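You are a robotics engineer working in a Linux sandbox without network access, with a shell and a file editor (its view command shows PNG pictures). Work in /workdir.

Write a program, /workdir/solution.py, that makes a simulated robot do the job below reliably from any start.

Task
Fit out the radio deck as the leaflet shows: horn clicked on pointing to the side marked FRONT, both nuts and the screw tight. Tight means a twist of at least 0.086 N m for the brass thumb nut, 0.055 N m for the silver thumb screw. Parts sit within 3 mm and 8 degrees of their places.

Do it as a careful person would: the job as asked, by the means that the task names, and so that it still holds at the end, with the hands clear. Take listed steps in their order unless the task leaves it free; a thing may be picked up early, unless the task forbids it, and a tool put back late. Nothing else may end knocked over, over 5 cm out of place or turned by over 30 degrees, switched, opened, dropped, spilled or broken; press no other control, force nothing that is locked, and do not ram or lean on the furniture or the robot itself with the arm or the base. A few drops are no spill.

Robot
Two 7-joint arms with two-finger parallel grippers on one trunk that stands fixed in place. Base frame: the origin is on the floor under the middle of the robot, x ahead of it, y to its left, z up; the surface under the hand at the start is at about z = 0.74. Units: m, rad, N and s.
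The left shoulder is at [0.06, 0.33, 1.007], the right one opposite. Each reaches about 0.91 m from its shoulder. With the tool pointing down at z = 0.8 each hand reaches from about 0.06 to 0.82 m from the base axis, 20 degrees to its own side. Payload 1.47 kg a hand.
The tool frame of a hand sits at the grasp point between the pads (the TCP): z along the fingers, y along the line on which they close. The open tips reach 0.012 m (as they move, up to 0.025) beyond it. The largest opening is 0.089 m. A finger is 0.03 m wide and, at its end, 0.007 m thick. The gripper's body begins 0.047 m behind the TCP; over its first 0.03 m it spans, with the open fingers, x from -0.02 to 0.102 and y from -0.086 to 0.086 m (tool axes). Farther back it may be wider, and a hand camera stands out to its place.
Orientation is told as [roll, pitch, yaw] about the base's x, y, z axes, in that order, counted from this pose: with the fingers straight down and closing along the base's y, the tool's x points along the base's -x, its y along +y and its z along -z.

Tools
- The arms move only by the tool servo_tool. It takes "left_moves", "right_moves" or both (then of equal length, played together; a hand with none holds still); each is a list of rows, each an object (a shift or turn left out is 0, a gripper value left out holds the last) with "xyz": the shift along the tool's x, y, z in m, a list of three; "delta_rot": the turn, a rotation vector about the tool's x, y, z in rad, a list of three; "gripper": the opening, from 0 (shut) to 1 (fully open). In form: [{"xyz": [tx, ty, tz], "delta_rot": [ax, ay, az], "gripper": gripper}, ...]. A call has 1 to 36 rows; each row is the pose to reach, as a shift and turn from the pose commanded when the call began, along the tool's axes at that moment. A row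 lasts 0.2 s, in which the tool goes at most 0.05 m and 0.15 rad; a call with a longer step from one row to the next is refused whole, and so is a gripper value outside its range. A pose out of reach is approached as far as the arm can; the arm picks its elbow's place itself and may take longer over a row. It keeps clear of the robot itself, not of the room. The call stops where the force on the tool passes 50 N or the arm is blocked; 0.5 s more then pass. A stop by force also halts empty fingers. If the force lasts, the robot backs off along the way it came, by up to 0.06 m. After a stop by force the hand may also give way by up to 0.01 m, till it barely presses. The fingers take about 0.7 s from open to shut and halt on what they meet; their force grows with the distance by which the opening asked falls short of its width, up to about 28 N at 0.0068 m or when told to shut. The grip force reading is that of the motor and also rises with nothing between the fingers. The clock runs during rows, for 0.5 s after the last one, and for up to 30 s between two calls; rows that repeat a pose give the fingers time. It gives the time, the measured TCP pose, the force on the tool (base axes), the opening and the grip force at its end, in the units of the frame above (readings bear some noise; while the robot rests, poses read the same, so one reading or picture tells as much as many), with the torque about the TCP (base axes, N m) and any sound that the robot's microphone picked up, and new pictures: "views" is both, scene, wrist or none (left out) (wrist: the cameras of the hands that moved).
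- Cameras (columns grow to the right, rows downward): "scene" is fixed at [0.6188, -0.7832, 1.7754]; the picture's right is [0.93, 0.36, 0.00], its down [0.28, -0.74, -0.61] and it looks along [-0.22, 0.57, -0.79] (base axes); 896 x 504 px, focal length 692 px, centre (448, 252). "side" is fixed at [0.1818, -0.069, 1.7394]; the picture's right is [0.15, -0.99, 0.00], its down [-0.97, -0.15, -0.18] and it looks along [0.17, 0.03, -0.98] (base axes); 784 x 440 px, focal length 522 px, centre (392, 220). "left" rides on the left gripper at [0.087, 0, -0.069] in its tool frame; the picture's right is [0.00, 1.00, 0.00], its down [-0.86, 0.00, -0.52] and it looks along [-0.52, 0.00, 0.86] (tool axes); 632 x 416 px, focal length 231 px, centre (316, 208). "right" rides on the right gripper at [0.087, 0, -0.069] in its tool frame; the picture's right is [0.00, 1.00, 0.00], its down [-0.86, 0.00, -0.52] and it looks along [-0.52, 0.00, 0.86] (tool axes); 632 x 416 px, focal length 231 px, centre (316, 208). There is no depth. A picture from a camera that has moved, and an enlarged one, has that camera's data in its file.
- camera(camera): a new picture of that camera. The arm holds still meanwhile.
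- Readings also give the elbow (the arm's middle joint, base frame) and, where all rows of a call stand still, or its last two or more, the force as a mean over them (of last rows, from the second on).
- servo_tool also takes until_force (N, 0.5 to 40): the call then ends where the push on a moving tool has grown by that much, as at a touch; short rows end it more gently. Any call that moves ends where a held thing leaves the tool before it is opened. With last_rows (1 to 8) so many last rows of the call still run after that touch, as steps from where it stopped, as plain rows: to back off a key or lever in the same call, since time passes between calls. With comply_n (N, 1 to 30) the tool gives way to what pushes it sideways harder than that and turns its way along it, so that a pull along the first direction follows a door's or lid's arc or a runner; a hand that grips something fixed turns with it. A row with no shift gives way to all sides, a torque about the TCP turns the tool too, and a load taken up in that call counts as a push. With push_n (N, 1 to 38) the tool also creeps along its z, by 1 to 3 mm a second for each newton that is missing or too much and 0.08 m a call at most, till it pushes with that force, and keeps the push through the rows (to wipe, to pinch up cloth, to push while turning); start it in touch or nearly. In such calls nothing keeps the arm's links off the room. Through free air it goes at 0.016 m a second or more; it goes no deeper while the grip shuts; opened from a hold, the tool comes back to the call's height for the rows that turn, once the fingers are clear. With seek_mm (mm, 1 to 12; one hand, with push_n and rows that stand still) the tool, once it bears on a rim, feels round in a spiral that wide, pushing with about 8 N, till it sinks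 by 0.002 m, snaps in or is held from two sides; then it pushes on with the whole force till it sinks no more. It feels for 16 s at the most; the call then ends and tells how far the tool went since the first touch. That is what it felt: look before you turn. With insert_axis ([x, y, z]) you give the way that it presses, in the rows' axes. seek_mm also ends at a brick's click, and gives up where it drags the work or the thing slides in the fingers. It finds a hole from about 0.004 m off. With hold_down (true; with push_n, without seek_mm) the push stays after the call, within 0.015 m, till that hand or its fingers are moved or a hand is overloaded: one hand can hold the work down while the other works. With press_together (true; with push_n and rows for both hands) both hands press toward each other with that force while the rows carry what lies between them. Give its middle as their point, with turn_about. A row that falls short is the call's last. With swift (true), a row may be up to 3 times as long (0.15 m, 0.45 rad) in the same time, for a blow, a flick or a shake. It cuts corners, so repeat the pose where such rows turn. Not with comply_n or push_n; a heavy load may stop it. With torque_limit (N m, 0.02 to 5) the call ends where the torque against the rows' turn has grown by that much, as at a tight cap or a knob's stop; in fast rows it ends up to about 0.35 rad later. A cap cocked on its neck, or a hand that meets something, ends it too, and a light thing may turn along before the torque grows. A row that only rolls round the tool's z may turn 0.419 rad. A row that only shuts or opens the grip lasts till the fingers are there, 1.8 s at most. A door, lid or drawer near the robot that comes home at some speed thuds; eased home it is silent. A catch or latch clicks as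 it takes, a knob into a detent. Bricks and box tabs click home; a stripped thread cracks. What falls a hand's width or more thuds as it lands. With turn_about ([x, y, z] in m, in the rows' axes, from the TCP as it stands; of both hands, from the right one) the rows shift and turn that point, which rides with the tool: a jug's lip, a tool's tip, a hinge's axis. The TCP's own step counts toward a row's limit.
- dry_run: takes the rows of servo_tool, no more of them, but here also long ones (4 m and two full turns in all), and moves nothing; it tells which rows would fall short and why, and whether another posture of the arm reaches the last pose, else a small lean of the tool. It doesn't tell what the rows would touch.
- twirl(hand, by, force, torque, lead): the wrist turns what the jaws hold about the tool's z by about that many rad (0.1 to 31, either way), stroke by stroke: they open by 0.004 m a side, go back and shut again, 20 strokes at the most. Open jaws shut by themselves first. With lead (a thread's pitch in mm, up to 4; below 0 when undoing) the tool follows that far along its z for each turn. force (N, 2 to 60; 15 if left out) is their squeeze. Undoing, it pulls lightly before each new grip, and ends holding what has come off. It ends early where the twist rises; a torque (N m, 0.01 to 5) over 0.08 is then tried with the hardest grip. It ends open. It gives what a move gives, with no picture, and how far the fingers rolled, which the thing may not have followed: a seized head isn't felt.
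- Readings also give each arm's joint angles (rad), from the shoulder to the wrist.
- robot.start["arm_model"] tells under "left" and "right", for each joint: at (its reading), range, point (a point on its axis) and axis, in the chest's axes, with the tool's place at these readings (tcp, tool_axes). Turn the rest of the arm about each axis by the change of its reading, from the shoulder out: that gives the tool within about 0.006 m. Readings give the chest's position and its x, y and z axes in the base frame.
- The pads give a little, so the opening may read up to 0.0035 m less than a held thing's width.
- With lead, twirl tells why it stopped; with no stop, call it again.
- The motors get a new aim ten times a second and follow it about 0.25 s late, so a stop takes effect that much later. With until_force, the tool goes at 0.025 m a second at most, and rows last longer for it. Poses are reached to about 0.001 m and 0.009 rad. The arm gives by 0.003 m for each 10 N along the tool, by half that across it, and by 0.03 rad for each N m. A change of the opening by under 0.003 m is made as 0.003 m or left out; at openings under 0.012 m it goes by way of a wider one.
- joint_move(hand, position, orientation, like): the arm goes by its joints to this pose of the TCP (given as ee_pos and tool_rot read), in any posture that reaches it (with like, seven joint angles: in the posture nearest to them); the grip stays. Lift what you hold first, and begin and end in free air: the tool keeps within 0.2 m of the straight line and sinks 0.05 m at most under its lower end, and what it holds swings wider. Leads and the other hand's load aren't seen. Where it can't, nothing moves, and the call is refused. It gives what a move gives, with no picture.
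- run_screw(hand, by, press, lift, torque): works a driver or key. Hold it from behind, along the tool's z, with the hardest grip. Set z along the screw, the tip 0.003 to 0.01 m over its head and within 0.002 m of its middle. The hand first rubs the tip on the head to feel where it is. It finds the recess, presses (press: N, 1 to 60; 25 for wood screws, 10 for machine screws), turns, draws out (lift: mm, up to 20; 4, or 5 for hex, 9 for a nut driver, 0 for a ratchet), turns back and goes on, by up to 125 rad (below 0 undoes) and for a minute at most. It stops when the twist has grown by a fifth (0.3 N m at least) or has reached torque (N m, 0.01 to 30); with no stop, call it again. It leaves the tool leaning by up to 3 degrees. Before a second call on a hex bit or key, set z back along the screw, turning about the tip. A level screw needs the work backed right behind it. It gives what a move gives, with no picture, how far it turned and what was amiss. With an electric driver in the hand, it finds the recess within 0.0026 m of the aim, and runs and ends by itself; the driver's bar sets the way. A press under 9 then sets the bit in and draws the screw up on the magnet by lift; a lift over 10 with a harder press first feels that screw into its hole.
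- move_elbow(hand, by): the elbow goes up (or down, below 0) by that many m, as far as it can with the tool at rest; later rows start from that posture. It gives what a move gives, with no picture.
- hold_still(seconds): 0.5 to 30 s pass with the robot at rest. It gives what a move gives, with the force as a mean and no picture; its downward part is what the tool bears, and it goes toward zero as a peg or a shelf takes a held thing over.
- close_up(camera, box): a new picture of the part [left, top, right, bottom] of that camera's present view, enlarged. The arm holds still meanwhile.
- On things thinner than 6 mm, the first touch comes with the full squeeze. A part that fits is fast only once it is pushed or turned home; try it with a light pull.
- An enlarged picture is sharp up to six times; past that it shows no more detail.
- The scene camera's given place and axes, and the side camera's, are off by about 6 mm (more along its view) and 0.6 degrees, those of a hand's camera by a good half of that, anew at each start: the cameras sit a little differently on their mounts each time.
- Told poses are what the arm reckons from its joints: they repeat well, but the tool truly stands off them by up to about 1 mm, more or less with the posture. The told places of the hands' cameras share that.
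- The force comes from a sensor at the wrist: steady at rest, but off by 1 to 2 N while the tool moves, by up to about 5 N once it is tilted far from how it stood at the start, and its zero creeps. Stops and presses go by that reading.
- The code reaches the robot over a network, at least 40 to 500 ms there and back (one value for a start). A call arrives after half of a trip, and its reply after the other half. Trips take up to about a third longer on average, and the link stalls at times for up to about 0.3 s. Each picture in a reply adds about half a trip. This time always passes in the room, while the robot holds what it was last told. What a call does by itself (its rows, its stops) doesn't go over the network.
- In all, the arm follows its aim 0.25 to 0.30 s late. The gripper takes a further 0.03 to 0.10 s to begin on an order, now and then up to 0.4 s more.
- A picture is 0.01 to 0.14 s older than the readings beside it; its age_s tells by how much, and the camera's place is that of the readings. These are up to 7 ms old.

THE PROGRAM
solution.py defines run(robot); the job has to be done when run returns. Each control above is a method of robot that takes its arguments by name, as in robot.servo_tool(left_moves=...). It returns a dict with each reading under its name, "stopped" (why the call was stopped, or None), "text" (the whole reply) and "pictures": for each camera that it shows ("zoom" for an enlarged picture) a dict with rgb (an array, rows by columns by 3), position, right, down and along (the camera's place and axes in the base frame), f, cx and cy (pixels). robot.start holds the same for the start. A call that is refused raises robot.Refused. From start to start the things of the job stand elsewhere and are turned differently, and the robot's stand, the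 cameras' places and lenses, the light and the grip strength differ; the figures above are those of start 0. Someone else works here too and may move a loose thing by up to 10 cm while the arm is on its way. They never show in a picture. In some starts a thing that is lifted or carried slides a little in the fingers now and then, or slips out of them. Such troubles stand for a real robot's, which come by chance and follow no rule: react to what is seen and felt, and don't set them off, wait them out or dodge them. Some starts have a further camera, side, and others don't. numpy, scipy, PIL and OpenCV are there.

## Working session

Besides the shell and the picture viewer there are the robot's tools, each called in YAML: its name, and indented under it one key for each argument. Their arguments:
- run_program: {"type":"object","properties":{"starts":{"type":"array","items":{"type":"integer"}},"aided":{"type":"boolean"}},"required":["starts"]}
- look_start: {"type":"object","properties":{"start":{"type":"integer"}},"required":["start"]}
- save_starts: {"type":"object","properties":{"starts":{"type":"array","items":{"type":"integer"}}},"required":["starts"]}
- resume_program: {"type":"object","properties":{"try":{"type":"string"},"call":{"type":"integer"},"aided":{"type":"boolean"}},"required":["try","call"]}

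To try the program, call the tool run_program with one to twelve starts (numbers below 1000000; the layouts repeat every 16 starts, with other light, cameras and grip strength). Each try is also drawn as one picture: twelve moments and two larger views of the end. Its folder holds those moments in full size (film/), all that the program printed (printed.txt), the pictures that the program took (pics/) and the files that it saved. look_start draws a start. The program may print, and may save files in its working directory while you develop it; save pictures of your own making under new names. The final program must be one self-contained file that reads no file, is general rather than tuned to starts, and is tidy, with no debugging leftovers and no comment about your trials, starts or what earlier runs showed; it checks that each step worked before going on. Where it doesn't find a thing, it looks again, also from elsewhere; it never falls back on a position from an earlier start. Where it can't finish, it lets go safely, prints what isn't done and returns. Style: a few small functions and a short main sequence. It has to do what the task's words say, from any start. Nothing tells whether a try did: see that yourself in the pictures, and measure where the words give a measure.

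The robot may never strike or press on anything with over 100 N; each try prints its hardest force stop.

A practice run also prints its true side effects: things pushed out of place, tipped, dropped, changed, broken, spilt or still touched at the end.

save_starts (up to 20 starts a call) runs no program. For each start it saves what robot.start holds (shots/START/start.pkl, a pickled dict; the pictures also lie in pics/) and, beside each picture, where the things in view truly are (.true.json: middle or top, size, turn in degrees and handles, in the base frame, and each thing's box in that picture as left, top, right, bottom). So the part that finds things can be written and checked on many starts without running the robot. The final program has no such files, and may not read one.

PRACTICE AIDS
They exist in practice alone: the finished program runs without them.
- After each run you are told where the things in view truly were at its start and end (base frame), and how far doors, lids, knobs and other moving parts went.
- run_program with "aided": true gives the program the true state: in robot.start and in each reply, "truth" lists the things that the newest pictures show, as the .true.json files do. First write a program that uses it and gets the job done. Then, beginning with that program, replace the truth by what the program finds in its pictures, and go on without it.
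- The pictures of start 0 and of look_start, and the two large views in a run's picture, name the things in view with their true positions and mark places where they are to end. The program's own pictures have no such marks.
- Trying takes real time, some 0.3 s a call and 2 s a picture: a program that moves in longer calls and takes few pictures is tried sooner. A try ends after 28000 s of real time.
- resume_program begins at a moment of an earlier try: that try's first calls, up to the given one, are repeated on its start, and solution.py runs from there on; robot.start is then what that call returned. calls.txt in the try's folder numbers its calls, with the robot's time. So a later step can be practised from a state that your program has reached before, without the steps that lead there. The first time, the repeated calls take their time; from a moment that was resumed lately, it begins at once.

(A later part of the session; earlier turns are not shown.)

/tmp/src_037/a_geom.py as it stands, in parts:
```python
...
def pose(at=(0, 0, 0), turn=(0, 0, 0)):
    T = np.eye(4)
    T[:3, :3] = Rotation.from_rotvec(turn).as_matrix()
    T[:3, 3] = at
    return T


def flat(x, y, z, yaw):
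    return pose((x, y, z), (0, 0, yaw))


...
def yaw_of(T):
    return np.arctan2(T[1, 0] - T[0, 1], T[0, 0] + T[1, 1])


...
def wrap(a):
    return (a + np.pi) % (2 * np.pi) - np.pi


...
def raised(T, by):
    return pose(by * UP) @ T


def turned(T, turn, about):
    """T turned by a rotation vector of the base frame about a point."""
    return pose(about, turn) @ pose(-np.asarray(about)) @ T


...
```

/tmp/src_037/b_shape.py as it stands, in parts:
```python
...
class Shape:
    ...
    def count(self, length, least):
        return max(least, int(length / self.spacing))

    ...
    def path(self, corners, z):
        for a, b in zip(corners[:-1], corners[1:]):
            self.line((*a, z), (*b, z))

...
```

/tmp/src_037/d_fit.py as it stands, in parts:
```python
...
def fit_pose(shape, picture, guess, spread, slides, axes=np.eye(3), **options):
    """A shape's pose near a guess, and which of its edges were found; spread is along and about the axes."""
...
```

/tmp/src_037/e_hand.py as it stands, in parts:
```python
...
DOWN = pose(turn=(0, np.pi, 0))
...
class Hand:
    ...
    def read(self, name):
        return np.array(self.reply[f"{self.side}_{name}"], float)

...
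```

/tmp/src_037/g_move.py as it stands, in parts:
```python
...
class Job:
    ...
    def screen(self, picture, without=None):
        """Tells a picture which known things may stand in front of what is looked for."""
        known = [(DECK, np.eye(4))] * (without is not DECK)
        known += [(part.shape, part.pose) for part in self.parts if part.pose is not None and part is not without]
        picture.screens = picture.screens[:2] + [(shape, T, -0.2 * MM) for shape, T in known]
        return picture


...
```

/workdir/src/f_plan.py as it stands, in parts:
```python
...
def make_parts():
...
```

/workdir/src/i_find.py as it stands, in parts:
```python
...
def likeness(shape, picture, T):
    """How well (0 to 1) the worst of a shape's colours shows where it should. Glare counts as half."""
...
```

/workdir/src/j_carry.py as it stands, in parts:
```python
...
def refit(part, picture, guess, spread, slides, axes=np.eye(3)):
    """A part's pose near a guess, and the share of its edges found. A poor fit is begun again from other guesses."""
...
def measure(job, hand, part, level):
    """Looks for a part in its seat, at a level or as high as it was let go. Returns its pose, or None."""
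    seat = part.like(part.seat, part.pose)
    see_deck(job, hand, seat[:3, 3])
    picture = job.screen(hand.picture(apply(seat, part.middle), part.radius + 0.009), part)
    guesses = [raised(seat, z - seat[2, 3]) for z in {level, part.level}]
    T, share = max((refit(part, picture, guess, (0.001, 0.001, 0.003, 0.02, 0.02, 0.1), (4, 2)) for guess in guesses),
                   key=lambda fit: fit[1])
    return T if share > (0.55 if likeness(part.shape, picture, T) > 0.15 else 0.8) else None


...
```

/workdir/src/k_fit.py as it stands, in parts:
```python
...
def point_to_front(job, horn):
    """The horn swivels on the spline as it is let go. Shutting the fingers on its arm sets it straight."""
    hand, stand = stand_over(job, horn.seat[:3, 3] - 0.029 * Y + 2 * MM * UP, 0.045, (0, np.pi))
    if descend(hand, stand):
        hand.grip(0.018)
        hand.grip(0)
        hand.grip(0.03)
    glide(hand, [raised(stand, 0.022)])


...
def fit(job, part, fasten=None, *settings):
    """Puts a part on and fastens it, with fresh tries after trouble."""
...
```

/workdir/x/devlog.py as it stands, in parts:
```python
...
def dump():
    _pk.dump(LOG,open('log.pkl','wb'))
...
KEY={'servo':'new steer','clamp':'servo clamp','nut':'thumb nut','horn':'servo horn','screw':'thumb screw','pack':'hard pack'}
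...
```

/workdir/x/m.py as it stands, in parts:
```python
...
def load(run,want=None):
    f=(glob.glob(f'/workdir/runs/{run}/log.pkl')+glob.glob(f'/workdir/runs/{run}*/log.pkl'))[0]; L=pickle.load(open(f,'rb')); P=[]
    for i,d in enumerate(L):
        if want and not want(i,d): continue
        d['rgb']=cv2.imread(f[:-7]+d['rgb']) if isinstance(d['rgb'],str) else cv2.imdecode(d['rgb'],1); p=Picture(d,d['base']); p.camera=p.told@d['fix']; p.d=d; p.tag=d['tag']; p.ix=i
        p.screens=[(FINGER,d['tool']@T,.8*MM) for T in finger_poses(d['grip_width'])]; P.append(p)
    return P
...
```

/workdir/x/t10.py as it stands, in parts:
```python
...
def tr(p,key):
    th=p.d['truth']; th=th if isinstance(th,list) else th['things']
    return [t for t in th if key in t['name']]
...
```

View /workdir/v/a.png

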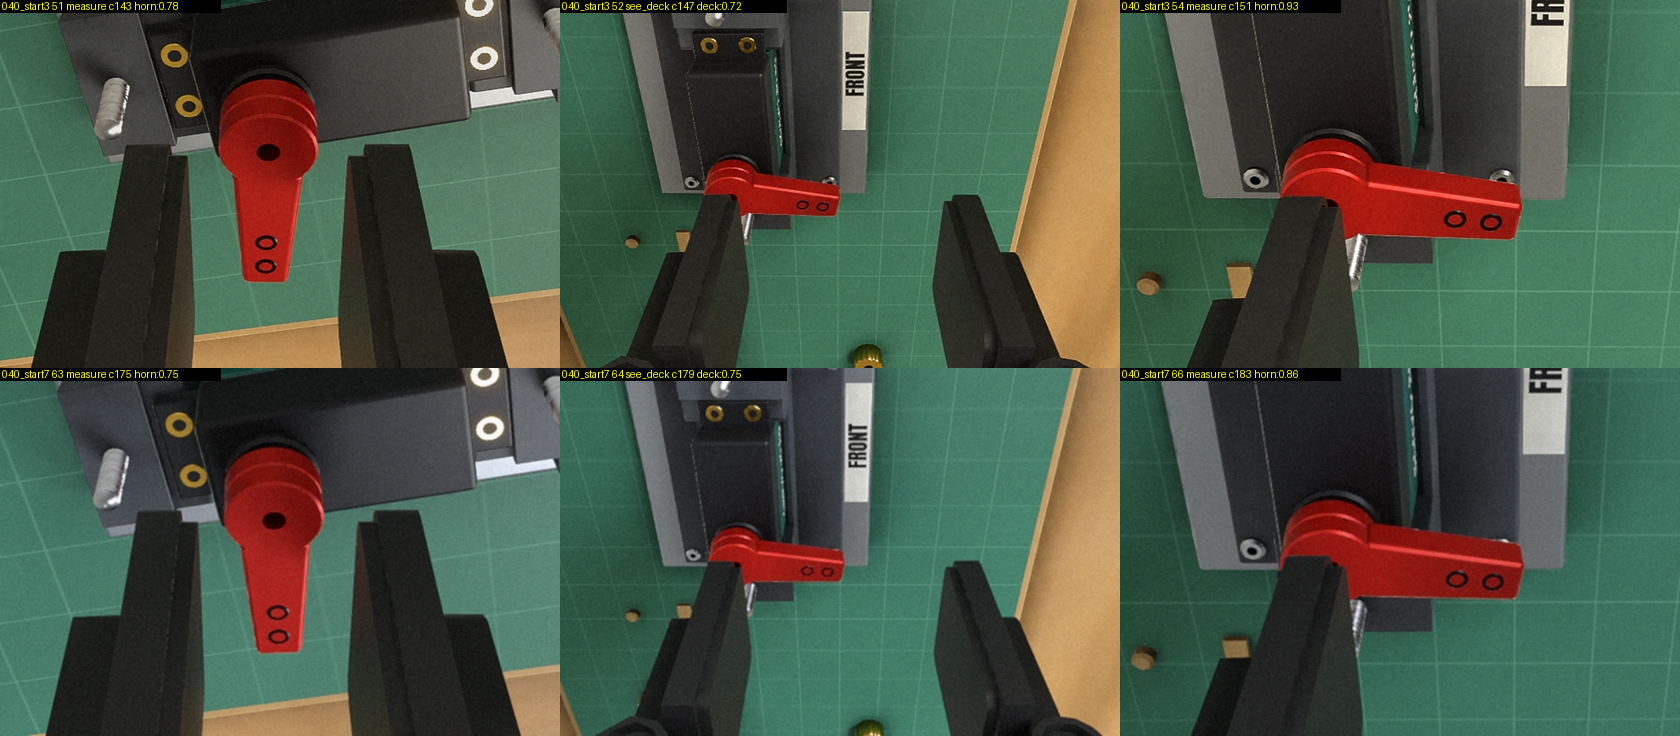

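```bash
cd /workdir && sed -i 's/0.045, (0, np.pi))/0.045, (-np.pi \/ 2, np.pi \/ 2))/' src/k_fit.py && cat > x/t21.py <<'E'
"""t21.py runs : horn yaw measurement variants"""
exec(open('/workdir/x/t10.py').read().split("def one")[0])
H=make_parts()[4]
def fits(p,seat,level,tilt,starts,slides=(4,2)):
    out=[]
    for a,yaw in starts:
        g=turned(raised(seat,level-seat[2,3]),(a,0,0),seat[:3,3])@flat(0,0,0,yaw)
        T,f=fit_pose(H.shape,p,g,(.001,.001,.003,tilt,tilt,.1),slides); out.append((T,f.mean(),f.sum()))
    return out
def one(run):
    out=[]; L=pickle.load(open(f'/workdir/runs/{run}/log.pkl','rb'))
    for p in load(run,lambda i,d:d['tag']=='measure' and d['fits'] and d['fits'][0][0]=='horn' and d['truth'] is not None)[:14]:
        ts=tr(p,KEY['horn'])
        if not ts or ts[0]['tilt']>10: continue
        t=ts[0]; yaw=np.degrees(wrap(np.radians(t['yaw'])+yaw_of(p.d['base'])))
        job=Job.__new__(Job); job.parts=make_parts()
        for q,(n,T,s) in zip(job.parts,p.d['parts']): q.pose=T
        job.screen(p,job.parts[4]); seat=pose((*job.parts[4].pose[:2,3],.0575)); lv=.0575 if t['tilt']>3 else .0563
        r={}
        Y=lambda f:np.degrees(yaw_of(f[0]))
        r['old']=Y(max((refit(H,p,raised(seat,z-.0575),(.001,.001,.003,.02,.02,.1),(4,2)) for z in {lv,.0575}),key=lambda f:f[1]))
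        for tilt in (.02,.1):
            F=fits(p,seat,lv,tilt,[(a,y) for a in(0,.1) for y in (0,-.15,.15,-.3,.3)])
            r[f'all{tilt}']=Y(max(F,key=lambda f:f[1])); r[f'lev{tilt}']=Y(max(F[:5],key=lambda f:f[1])); r[f'cnt{tilt}']=Y(max(F,key=lambda f:f[2]))
            r[f'like{tilt}']=Y(max(F,key=lambda f:f[1]+likeness(H.shape,p,f[0])))
        out.append((run,p.ix,yaw,t['tilt'],np.degrees(yaw_of(p.d['tool']@DOWN)),r))
    return out
if __name__=='__main__':
    import multiprocessing as mp
    cv2.setNumThreads(1)
    runs=sorted(os.path.basename(os.path.dirname(f)) for g in sys.argv[1].split(',') for f in glob.glob(f'/workdir/runs/{g}/log.pkl'))
    R=sum(mp.Pool(2).map(one,runs,1),[]); pickle.dump(R,open('/tmp/t21.pkl','wb'))
    for name,sel in (('front loose',lambda r:r[3]>3 and abs(abs(r[4])-90)<20),('other loose',lambda r:r[3]>3 and abs(abs(r[4])-90)>=20),('clicked',lambda r:r[3]<=3)):
        S=[r for r in R if sel(r)]; print(name,len(S))
        for k in R[0][5]:
            e=np.array([abs(r[5][k]-r[2]) for r in S]); print('  ',k,np.percentile(e,[50,90,100]).round(1),(e>4).sum())
E
time python x/t21.py '040_*,038_*,037_*'
```

```text
front loose 33
   old [ 0.5  1.4 38.2] 3
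   all0.02 [ 0.2  0.6 52.9] 1
   lev0.02 [ 0.2  0.9 52.3] 1
   cnt0.02 [ 0.2  0.6 19.8] 1
   like0.02 [ 0.2  0.6 52.9] 1
   all0.1 [ 0.2  0.6 53. ] 1
   lev0.1 [ 0.2  0.6 53.7] 1
   cnt0.1 [ 0.2  0.6 20. ] 1
   like0.1 [ 0.2  0.6 53.7] 1
other loose 53
   old [3.  4.5 5.4] 18
   all0.02 [ 0.4  0.8 18.1] 2
   lev0.02 [ 3.5  4.7 20.8] 14
   cnt0.02 [0.4 1.  4.2] 1
   like0.02 [ 0.5  3.7 18.1] 5
   all0.1 [ 0.3  1.1 24. ] 2
   lev0.1 [ 0.5  1.1 13.8] 1
   cnt0.1 [0.5 1.6 8. ] 2
   like0.1 [ 0.5  2.1 24. ] 3
clicked 16
   old [0.4 0.7 1.1] 0
   all0.02 [0.3 2.7 3.8] 0
   lev0.02 [0.3 0.7 1. ] 0
   cnt0.02 [0.4 3.2 4.5] 1
   like0.02 [0.4 3.6 4.5] 1
   all0.1 [0.4 0.9 1.8] 0
   lev0.1 [0.4 0.9 1.4] 0
   cnt0.1 [ 0.7  2.8 23.2] 1
   like0.1 [0.5 1.8 3.2] 0
real	2m12.537s
user	3m54.931s
sys	0m0.450s
```

```bash
cd /workdir && python - <<'E'
s=open('x/t21.py').read()
a=s.index("        for tilt in (.02,.1):"); b=s.index("        out.append((run")
s=s[:a]+"""        r['new']=Y(max((refit(H,p,raised(seat,z-.0575),(.001,.001,.003,.1,.1,.1),(4,2)) for z in {lv,.0575}),key=lambda f:f[1]))
        r['new3']=Y(max((refit(H,p,raised(seat,z-.0575)@flat(0,0,0,y),(.001,.001,.003,.1,.1,.1),(4,2)) for z,y in ((lv,0),(lv,-.2),(lv,.2))),key=lambda f:f[1]))
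"""+s[b:]
open('x/t21.py','w').write(s)
E
time python x/t21.py '040_*,038_*,037_*'; python -c "
import pickle
for r in pickle.load(open('/tmp/t21.pkl','rb')):
    if abs(r[5]['new']-r[2])>2.5 or abs(r[5]['new3']-r[2])>2.5: print(r[:2],round(r[2]),r[3],round(r[4]),{k:round(v) for k,v in r[5].items()})"
```

```text
front loose 33
   old [ 0.5  1.4 38.2] 3
   new [ 0.2  0.6 38.5] 2
   new3 [ 0.2  0.6 38.5] 1
other loose 53
   old [3.  4.5 5.4] 18
   new [0.6 3.6 5.3] 3
   new3 [ 0.4  1.1 10.4] 1
clicked 16
   old [0.4 0.7 1.1] 0
   new [0.6 2.2 3. ] 0
   new3 [0.4 1.3 2.8] 0
('037_start7', 113) -8 0 -45 {'old': -8, 'new': -6, 'new3': -6}
('037_start7', 117) -8 0 -45 {'old': -7, 'new': -5, 'new3': -7}
('038_start7', 56) -39 6 -89 {'old': -1, 'new': -1, 'new3': -1}
('040_start13', 82) -8 6 0 {'old': -6, 'new': -11, 'new3': -8}
('040_start3', 54) -11 6 -180 {'old': -6, 'new': -7, 'new3': -11}
('040_start4', 84) 0 5 -123 {'old': 4, 'new': 4, 'new3': 10}
('040_start4', 86) 0 5 -66 {'old': 0, 'new': 3, 'new3': 3}
('040_start4', 126) -10 6 180 {'old': -6, 'new': -6, 'new3': -10}
('040_start7', 66) -10 6 180 {'old': -6, 'new': -7, 'new3': -10}
('040_start7', 88) -14 6 -180 {'old': -9, 'new': -9, 'new3': -14}
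('040_start7', 111) -13 6 -180 {'old': -9, 'new': -8, 'new3': -13}
('040_start9', 78) -11 6 180 {'old': -7, 'new': -8, 'new3': -11}
('040_start9', 97) -18 6 -102 {'old': -18, 'new': 0, 'new3': -18}
real	3m53.553s
user	6m52.255s
sys	0m0.473s
```

```bash
cd /workdir && python - <<'E'
def sub(f,a,b):
    s=open(f).read(); assert s.count(a)==1,(f,a,s.count(a)); open(f,'w').write(s.replace(a,b))
sub('src/j_carry.py','''    guesses = [raised(seat, z - seat[2, 3]) for z in {level, part.level}]
    T, share = max((refit(part, picture, guess, (0.001, 0.001, 0.003, 0.02, 0.02, 0.1), (4, 2)) for guess in guesses),
                   key=lambda fit: fit[1])
''','''    tilt, yaws = (0.1, (0, -0.2, 0.2)) if level > part.home and not part.round else (0.02, (0,))
    guesses = [raised(seat, z - seat[2, 3]) @ flat(0, 0, 0, yaw) for z in {level, part.level} for yaw in yaws]
    T, share = max((refit(part, picture, guess, (0.001, 0.001, 0.003, tilt, tilt, 0.1), (4, 2)) for guess in guesses),
                   key=lambda fit: fit[1])
''')
E
n=$(grep -n "does not click on" runs/040_start9/full.txt | head -1 | cut -d: -f1); sed -n "$((n-15)),$((n+22))p" runs/040_start9/full.txt | cut -c1-210; echo; grep -n -B9 -A3 "tilt 93" runs/040_start4/full.txt | head -16| cut -c1-210
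```

```text
    until_force [619] t 1022.1 tool [-58.7  -1.6  85.5] F [0.2 0.  0.2] T [0.   0.04 0.02] w 0.0239 
    until_force [621] t 1025.1 part [-58.    0.1  83.3] F [ 0.5 -0.1 -0.1] T [0.01 0.08 0.01] w 0.0141 
    until_force [636] t 1034.7 part [-57.7  -0.1  61.8] F [ 0.8 -0.3  0.6] T [0.03 0.07 0.02] w 0.0141 stopped in row 3 (left hand): touch
    push_n,comply_n [637] t 1037.4 part [-57.6   0.3  61.7] F [-0.4  0.1  5.2] T [0.02 0.08 0.03] w 0.0141 
   [639] ['heard: snap']
    push_n,seek_mm [639] t 1047.1 part [-58.6   1.2  57.6] F [ 0.9 -1.   2.6] T [-0.01  0.04  0.02] w 0.0141 the left tool went since the first touch: [0.0017, 0.0004, -0.004] | heard: snap | stopped in row 10 
measure [645] horn est [-58.16   0.23  56.32] r[-0.3 -0.1 -1.5] | true-est [-1.1 -0.  -0.9] yaw -1 tilt 0 #215
    until_force [650] t 1060.5 tool [-58.2 -28.4  86.3] F [0.5 0.1 5. ] T [ 0.   -0.03  0.01] w 0.0452 
measure [653] horn est [-57.38   0.    56.91] r[ 0.1 -0.1 -1.5] | true-est [-1.2  0.1 -1.4] yaw -1 tilt 0 #218
    until_force [660] t 1073.5 tool [-58.2   0.1  87.9] F [ 0.3 -0.1  0.7] T [0.03 0.06 0.02] w 0.0 stopped in row 5 (left hand): touch
    push_n,comply_n [661] t 1076.1 tool [-58.1   0.1  87.8] F [-0.1 -0.2 12.3] T [ 0.1   0.13 -0.02] w 0.0 
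    push_n,comply_n [663] t 1079.7 tool [-58.2  -0.4  87.9] F [-0.7  0.3 22.9] T [0.07 0.19 0.01] w 0.0 
    push_n,comply_n [665] t 1083.4 tool [-58.7  -1.1  87.7] F [-0.2  0.3 27.8] T [0.02 0.12 0.04] w 0.0 
    push_n,comply_n [667] t 1087.0 tool [-59.   -1.5  87.7] F [ 0.3  0.3 34.1] T [0.01 0.18 0.  ] w 0.0 
measure [672] horn est [-58.7   -0.34  56.83] r[-0.2 -0.2  0. ] | true-est [-0.6 -0.4 -1.4] yaw 0 tilt 0 #221
horn: it does not click on
take left lean0 spot[0.  3.2] [682] horn est [-61.25  -0.59  52.94] r[ 0.  -0.   0.1] | true-est [ 1.9 -0.1  2.5] yaw 0 tilt 0 #223
    until_force [684] t 1114.3 tool [-60.6 -11.5  78.8] F [ 0.5 -0.1  0. ] T [0.03 0.07 0.03] w 0.046 
   [686 t1117.2] servo_tool stopped=stopped in row 5 (left hand): the held thing left the tool; the commanded pose is now the measured one
horn: it slipped in the fingers
measure [691] horn est [-58.33   1.3   57.72] r[ 0.  -0.4  0.3] | true-est [-0.9  0.5 -1.4] yaw -0 tilt 0 #225
    until_force [698] t 1132.1 tool [-58.3  -0.4  88.2] F [ 0.4 -0.2  0.5] T [0.02 0.09 0.01] w 0.0 stopped in row 4 (left hand): touch
    push_n,comply_n [699] t 1134.7 tool [-57.9   0.3  87.8] F [-0.1  0.3 11.9] T [-0.01  0.12 -0.03] w 0.0 
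    push_n,comply_n [701] t 1138.3 tool [-58.1   0.1  88.1] F [-0.1  0.5 21.7] T [-0.04  0.14  0.01] w 0.0 
    push_n,comply_n [703] t 1142.0 tool [-58.6  -0.5  87.8] F [-0.1  0.2 27.7] T [-0.01  0.12  0.  ] w 0.0 
    push_n,comply_n [705] t 1145.6 tool [-58.8  -1.2  87.9] F [ 0.   0.2 33.7] T [ 0.    0.18 -0.01] w 0.0 
measure [710] horn est [-58.66  -0.25  56.85] r[-0.1 -0.4  0.2] | true-est [-0.6 -0.4 -1.2] yaw -0 tilt 0 #228
horn: it does not click on
take left lean0 spot[0. 5.] [736] horn est [-58.42  -0.47  57.05] r[ 0.  -0.   0.1] | true-est [-0.9 -0.2 -1.3] yaw -0 tilt 0 #234
    until_force [738] t 1206.1 tool [-58.1 -11.6  81.5] F [ 0.1 -0.1 -0.5] T [0.01 0.04 0.03] w 0.046 
    until_force [740] t 1209.3 part [-58.4  -0.6  82.3] F [ 0.5 -0.1 -0.9] T [0.02 0.09 0.02] w 0.0361 
   [743] ['heard: pop']
    until_force [746] t 1217.8 part [-228.9  -11.9    2.4] F [ 0.6 -0.3  0. ] T [0.04 0.09 0.03] w 0.0361 stopped in row 7 (left hand): touch
take left lean5 spot[0.  3.2] [756] horn est [-227.78  -12.7     0.4 ] r[ 4.4  3.5 60. ] | true-est [-1.3  0.7  0.6] yaw 60 tilt 5 #238
    until_force [758] t 1240.4 tool [-225.   -13.    27.7] F [ 0.3 -0.3  0.2] T [0.03 0.05 0.04] w 0.0239 
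    until_force [760] t 1243.5 part [-227.7  -12.3   26.8] F [ 0.5  0.  -0.1] T [0.   0.08 0.03] w 0.0141 
    until_force [776] t 1256.0 part [-57.5  -0.3  60.5] F [0.4 0.1 0.4] T [0.   0.07 0.01] w 0.0141 stopped in row 4 (left hand): touch
    push_n,comply_n [777] t 1258.6 part [-57.2   0.2  60.4] F [0.6 0.1 5. ] T [-0.03  0.08  0.01] w 0.0141 

25-measure [201] horn est [-58.03   0.15  56.14] r[  0.3  -0.4 -12.7] | true-est [ 0.6 -0.2  1.2] yaw -13 tilt 6 #63
26-measure [206] horn est [-56.83  -0.49  56.24] r[  0.9   0.2 -15.3] | true-est [ 0.2 -0.   1.4] yaw -13 tilt 6 #65
27-horn: it does not sit in its seat
28-take left lean6 spot[0.  3.2] [216] horn est [-57.26   0.97  58.84] r[  5.6   0.7 -13.3] | true-est [ 0.3 -1.1 -0.3] yaw -13 tilt 6 #67
29-    until_force [218] t 361.3 tool [-56.8  -1.3  86.9] F [ 0.2 -0.8  0.1] T [0.13 0.02 0.02] w 0.0241 
30-    until_force [220] t 364.4 part [-57.5   0.8  83.1] F [ 0.  -0.8 -0.1] T [0.14 0.   0.01] w 0.014 
31-    until_force [236] t 375.2 part [-56.8   0.2  60.8] F [ 0.1 -0.7  0.1] T [0.12 0.02 0.  ] w 0.014 stopped in row 3 (left hand): touch
32-    push_n,comply_n [237] t 377.8 part [-56.6   0.6  60.8] F [ 0.2 -0.7  5.6] T [0.09 0.01 0.  ] w 0.014 
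33-    push_n,seek_mm [239] t 395.9 part [-60.2   0.6  56.4] F [-0.6 -1.7  5.3] T [0.11 0.06 0.  ] w 0.014 the left tool went since the first touch: [0.0009, 0.0035, -0.0041]
34:measure [245] horn est [-57.62   0.04  47.6 ] r[ 0.2  0.  -1. ] | true-est [-3.2 -2.9 -1.1] yaw -0 tilt 93 #79
35-    until_force [250] t 410.9 tool [-57.  -28.6  83.2] F [-0.1 -0.5  1.6] T [ 0.12 -0.02  0.  ] w 0.0448 
36-measure [256] horn est None #82
37-measure [261] horn est None #84
```

```bash
cd /workdir; ls; wc -l src/*.py; cat src/k_fit.py
```

```text
__pycache__
mk.sh
mont.py
pics
runs
shots
show.py
show2.py
solution.py
src
start0
v
x
   82 src/a_geom.py
  104 src/b_shape.py
  140 src/c_models.py
  144 src/d_fit.py
  180 src/e_hand.py
  237 src/f_plan.py
   69 src/g_move.py
   74 src/h_see.py
  182 src/i_find.py
  236 src/j_carry.py
  203 src/k_fit.py
 1651 total


# ---------------------------------------------------------------- the steps of the leaflet

NUT_TWIST, SCREW_TWIST = 0.086, 0.055


def sits(part, T, level):
    """Whether a pose is one in the part's seat. What is yet to be fastened must be turned the more exactly."""
    shift, turn = T[:3, 3] - part.seat[:3, 3], turn_of(inv(part.like(part.seat, T)) @ T)
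    limits = (0.2, 0.2, 0.07 if level > part.home else 0.135)
    return norm(shift[:2]) < 2.5 * MM and shift[2] < 1.7 * MM and (abs(turn) < limits).all()


def check_seat(job, hand, part, level):
    """Makes sure by eye, from up to three sides, that a part sits in its seat and no higher than a level."""
    for look in range(3):
        if look:
            step_round(job, hand, part)
        T = measure(job, hand, part, level)
        part.seated = T is not None and sits(part, T, level)
        if part.seated and T[2, 3] < level + 1.7 * MM:
            part.pose = flat(*T[:2, 3], level, yaw_of(T))
            return
    raise Trouble("it is not all the way down" if part.seated else "it does not sit in its seat")


def aim_at_spline(job, servo, horn):
    """The servo has play in its well; the horn goes where its spline has come to stand."""
    T = measure(job, job.hand, servo, servo.home)
    horn.seat[:2, 3] = apply(servo.pose if T is None else T, (-0.01, 0, 0.044))[:2]


def stand_over(job, tips, opening, yaws):
    """Brings the handier arm upright over a place. Returns it, and its pose with the finger tips there."""
    relief = job.relief()
    stands = [flat(*tips + tip_reach(opening) * UP, yaw) @ DOWN for yaw in yaws]
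    hand, stand = min(((hand, T) for hand in job.hands for T in stands),
                      key=lambda pair: 0.5 * pair[0].parked + pair[0].strain(pair[1]) + 0.2 * abs(pair[0].roll(pair[1])))
    bring_out(job, hand, relief)
    travel(hand, raised(stand, 0.022), relief, margin=0.006, opening=max(opening, 0.018))
    see_deck(job, hand, tips)
    return hand, stand


def point_to_front(job, horn):
    """The horn swivels on the spline as it is let go. Shutting the fingers on its arm sets it straight."""
    hand, stand = stand_over(job, horn.seat[:3, 3] - 0.029 * Y + 2 * MM * UP, 0.045, (-np.pi / 2, np.pi / 2))
    if descend(hand, stand):
        hand.grip(0.018)
        hand.grip(0)
        hand.grip(0.03)
    glide(hand, [raised(stand, 0.022)])


def put_on(job, part):
    hand, seat = fetch(job, part)
    insert(job, hand, part, seat)
    let_go(hand, part)
    if part.name == "horn":
        point_to_front(job, part)
    check_seat(job, job.hand, part, part.level)


def click_on(job, horn):
    """Presses on the horn's hub with the shut fingers, harder and harder until it snaps onto the spline."""
    hand, stand = stand_over(job, np.r_[horn.seat[:2, 3], 0.068], 0, YAWS)
    hand.grip(0)
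    hand.straight(stand, 0.005)
    hand.straight(raised(stand, -0.008), 0.002, until_force=2)
    horn.fast = horn.fast or any("snap" in hand.press(force, comply_n=1) for force in (12, 22, 28, 34))
    top = hand.tool[2, 3] - tip_reach(0)
    glide(hand, [raised(stand, 0.02)])
    hand.grip(0.025)
    check_seat(job, hand, horn, horn.home)
    if not horn.fast and top > horn.entry + 3.2 * MM:
        horn.seated = False
        raise Trouble("it does not click on")


def wind_back(hand, stand, yaw, opening):
    """Opens the fingers, centres them afresh and turns them to a yaw."""
    now = yaw_of(inv(stand) @ hand.tool)
    hand.follow([hand.tool, stand @ flat(0, 0, 0, now)], opening)
    hand.twist(yaw - now, opening)


def turn_home(hand, stand, opening, sweep, twist):
    """Turns what stands between the fingers, stroke by stroke, until it has resisted three times running."""
    stops = 0
    for _ in range(int(70 / sweep)):
        wind_back(hand, stand, -sweep / 2, opening)
        stops = 0 if hand.twist(sweep, 0, torque_limit=1.25 * twist) else stops + 1
        if stops == 3 or hand.width < opening - 0.008:
            return


def tighten(job, part, tips, sweep, twist):
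    """Turns a nut or the screw home with the finger tips at a height, and on until it bears well over twist."""
    opening = part.widths[0] + 0.005
    hand, stand = stand_over(job, np.r_[part.seat[:2, 3], tips], opening, YAWS if sweep > 1 else (0, np.pi))
    if not descend(hand, stand):
        raise Trouble("the fingers do not get round it")
    stand = raised(stand, hand.tool[2, 3] - stand[2, 3])
    turn_home(hand, stand, opening, sweep, twist)
    wind_back(hand, stand, -0.3, opening)
    part.fast = "torque asked" in (hand.call("twirl", by=0.6, force=30, torque=twist + 0.035)["stopped"] or "")
    wind_back(hand, stand, 0, opening)
    glide(hand, [raised(stand, 0.022)])
    check_seat(job, hand, part, part.home)
    if not part.fast:
        raise Trouble("it does not come tight")


def put_aside(job, hand, part):
    """Sets a held part down on the board, to be taken afresh. It is carried high, for it may hang in any way."""
    lift(hand, part, 2 * part.radius)
    relief = job.relief(without=part)
    stops = stops_for(part, relief, part.rests)
    costs = [grasp_costs([hand], relief, part, T, ROOM_TO_TAKE)[0, part.grasp] + part.offset(T, part.pose)[1] for T in stops]
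    as_held = pose((*free_spots(relief, part.radius)[0], 0)) @ part.resting(pose(turn=turn_of(part.pose)))
    set_down(job, hand, part, stops[np.argmin(costs)] if np.isfinite(costs).any() else as_held, 2 * part.radius)


def unload(job, hand, part):
    """Gives what is still in the fingers something to stand on: what it has slipped onto, a free spot, or what is below."""
    def touch_down(by):
        return not hand.straight(raised(hand.tool, -by), 0.003, until_force=3)
    slipped, hand.gripped = not hand.gripped, 0
    hand.grip(0)
    if hand.width > 2 * MM and not (slipped and touch_down(0.006)):
        with suppress(Trouble, hand.robot.Refused):
            put_aside(job, hand, part)
        if part.held is not None:
            touch_down(0.3)


def look_below(job, hand, part):
    """A part that left the fingers may have dropped into its seat, or lie right below."""
    if norm((part.pose - part.seat)[:2, 3]) < 0.012:
        with suppress(Trouble):
            return check_seat(job, hand, part, part.level)
    relief, place = job.relief(without=part), part.place
    place[2] = min(place[2], relief.wide[relief.cells(place)] + part.middle[2])
    recognise(job, part, hand, place)


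def withdraw(job, part):
    """After a failed step: empties the fingers, draws the hand up, and looks where the part has got to."""
    hand = job.hand
    if part.held is not None:
        unload(job, hand, part)
    lost = part.held is not None
    hand.grip(max(hand.width + 0.004, 0.018))
    if lost:
        part.pose, part.held = hand.tool @ part.held, None
    hand.straight(raised(hand.tool, 0.03))
    if lost:
        look_below(job, hand, part)


def fit(job, part, fasten=None, *settings):
    """Puts a part on and fastens it, with fresh tries after trouble."""
    for _ in range(10):
        try:
            if not (part.seated or part.fast):
                put_on(job, part)
            if fasten:
                fasten(job, part, *settings)
            part.done = True
            return
        except (Trouble, job.hand.robot.Refused) as trouble:
            print(f"{part.name}: {trouble}")
            with suppress(Trouble, job.hand.robot.Refused):
                withdraw(job, part)
    raise Trouble(f"the {part.name} could not be fitted")


def assemble(job):
    servo, clamp, first_nut, second_nut, horn, screw, pack = job.parts
    find_deck(job)
    for hand in job.hands:
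        calibrate(job, hand)
    search(job, job.parts, job.hand.tool[:3, 3])
    fit(job, servo)
    fit(job, clamp)
    fit(job, first_nut, tighten, 0.0548, 2.6, NUT_TWIST)
    fit(job, second_nut, tighten, 0.0548, 0.72, NUT_TWIST)  # short strokes, for the servo's boss stands close by
    aim_at_spline(job, servo, horn)
    fit(job, horn, click_on)
    screw.seat[:2, 3] = horn.pose[:2, 3]
    fit(job, screw, tighten, 0.0655, 2.6, SCREW_TWIST)
    fit(job, pack)


def run(robot):
    job = Job(robot)
    try:
        assemble(job)
    except (Trouble, robot.Refused) as trouble:
        print(f"Stopped: {trouble}. Not done: {', '.join(part.name for part in job.parts if not part.done)}.")
    with suppress(Trouble, robot.Refused):
        park(job.hand, job.relief())
```

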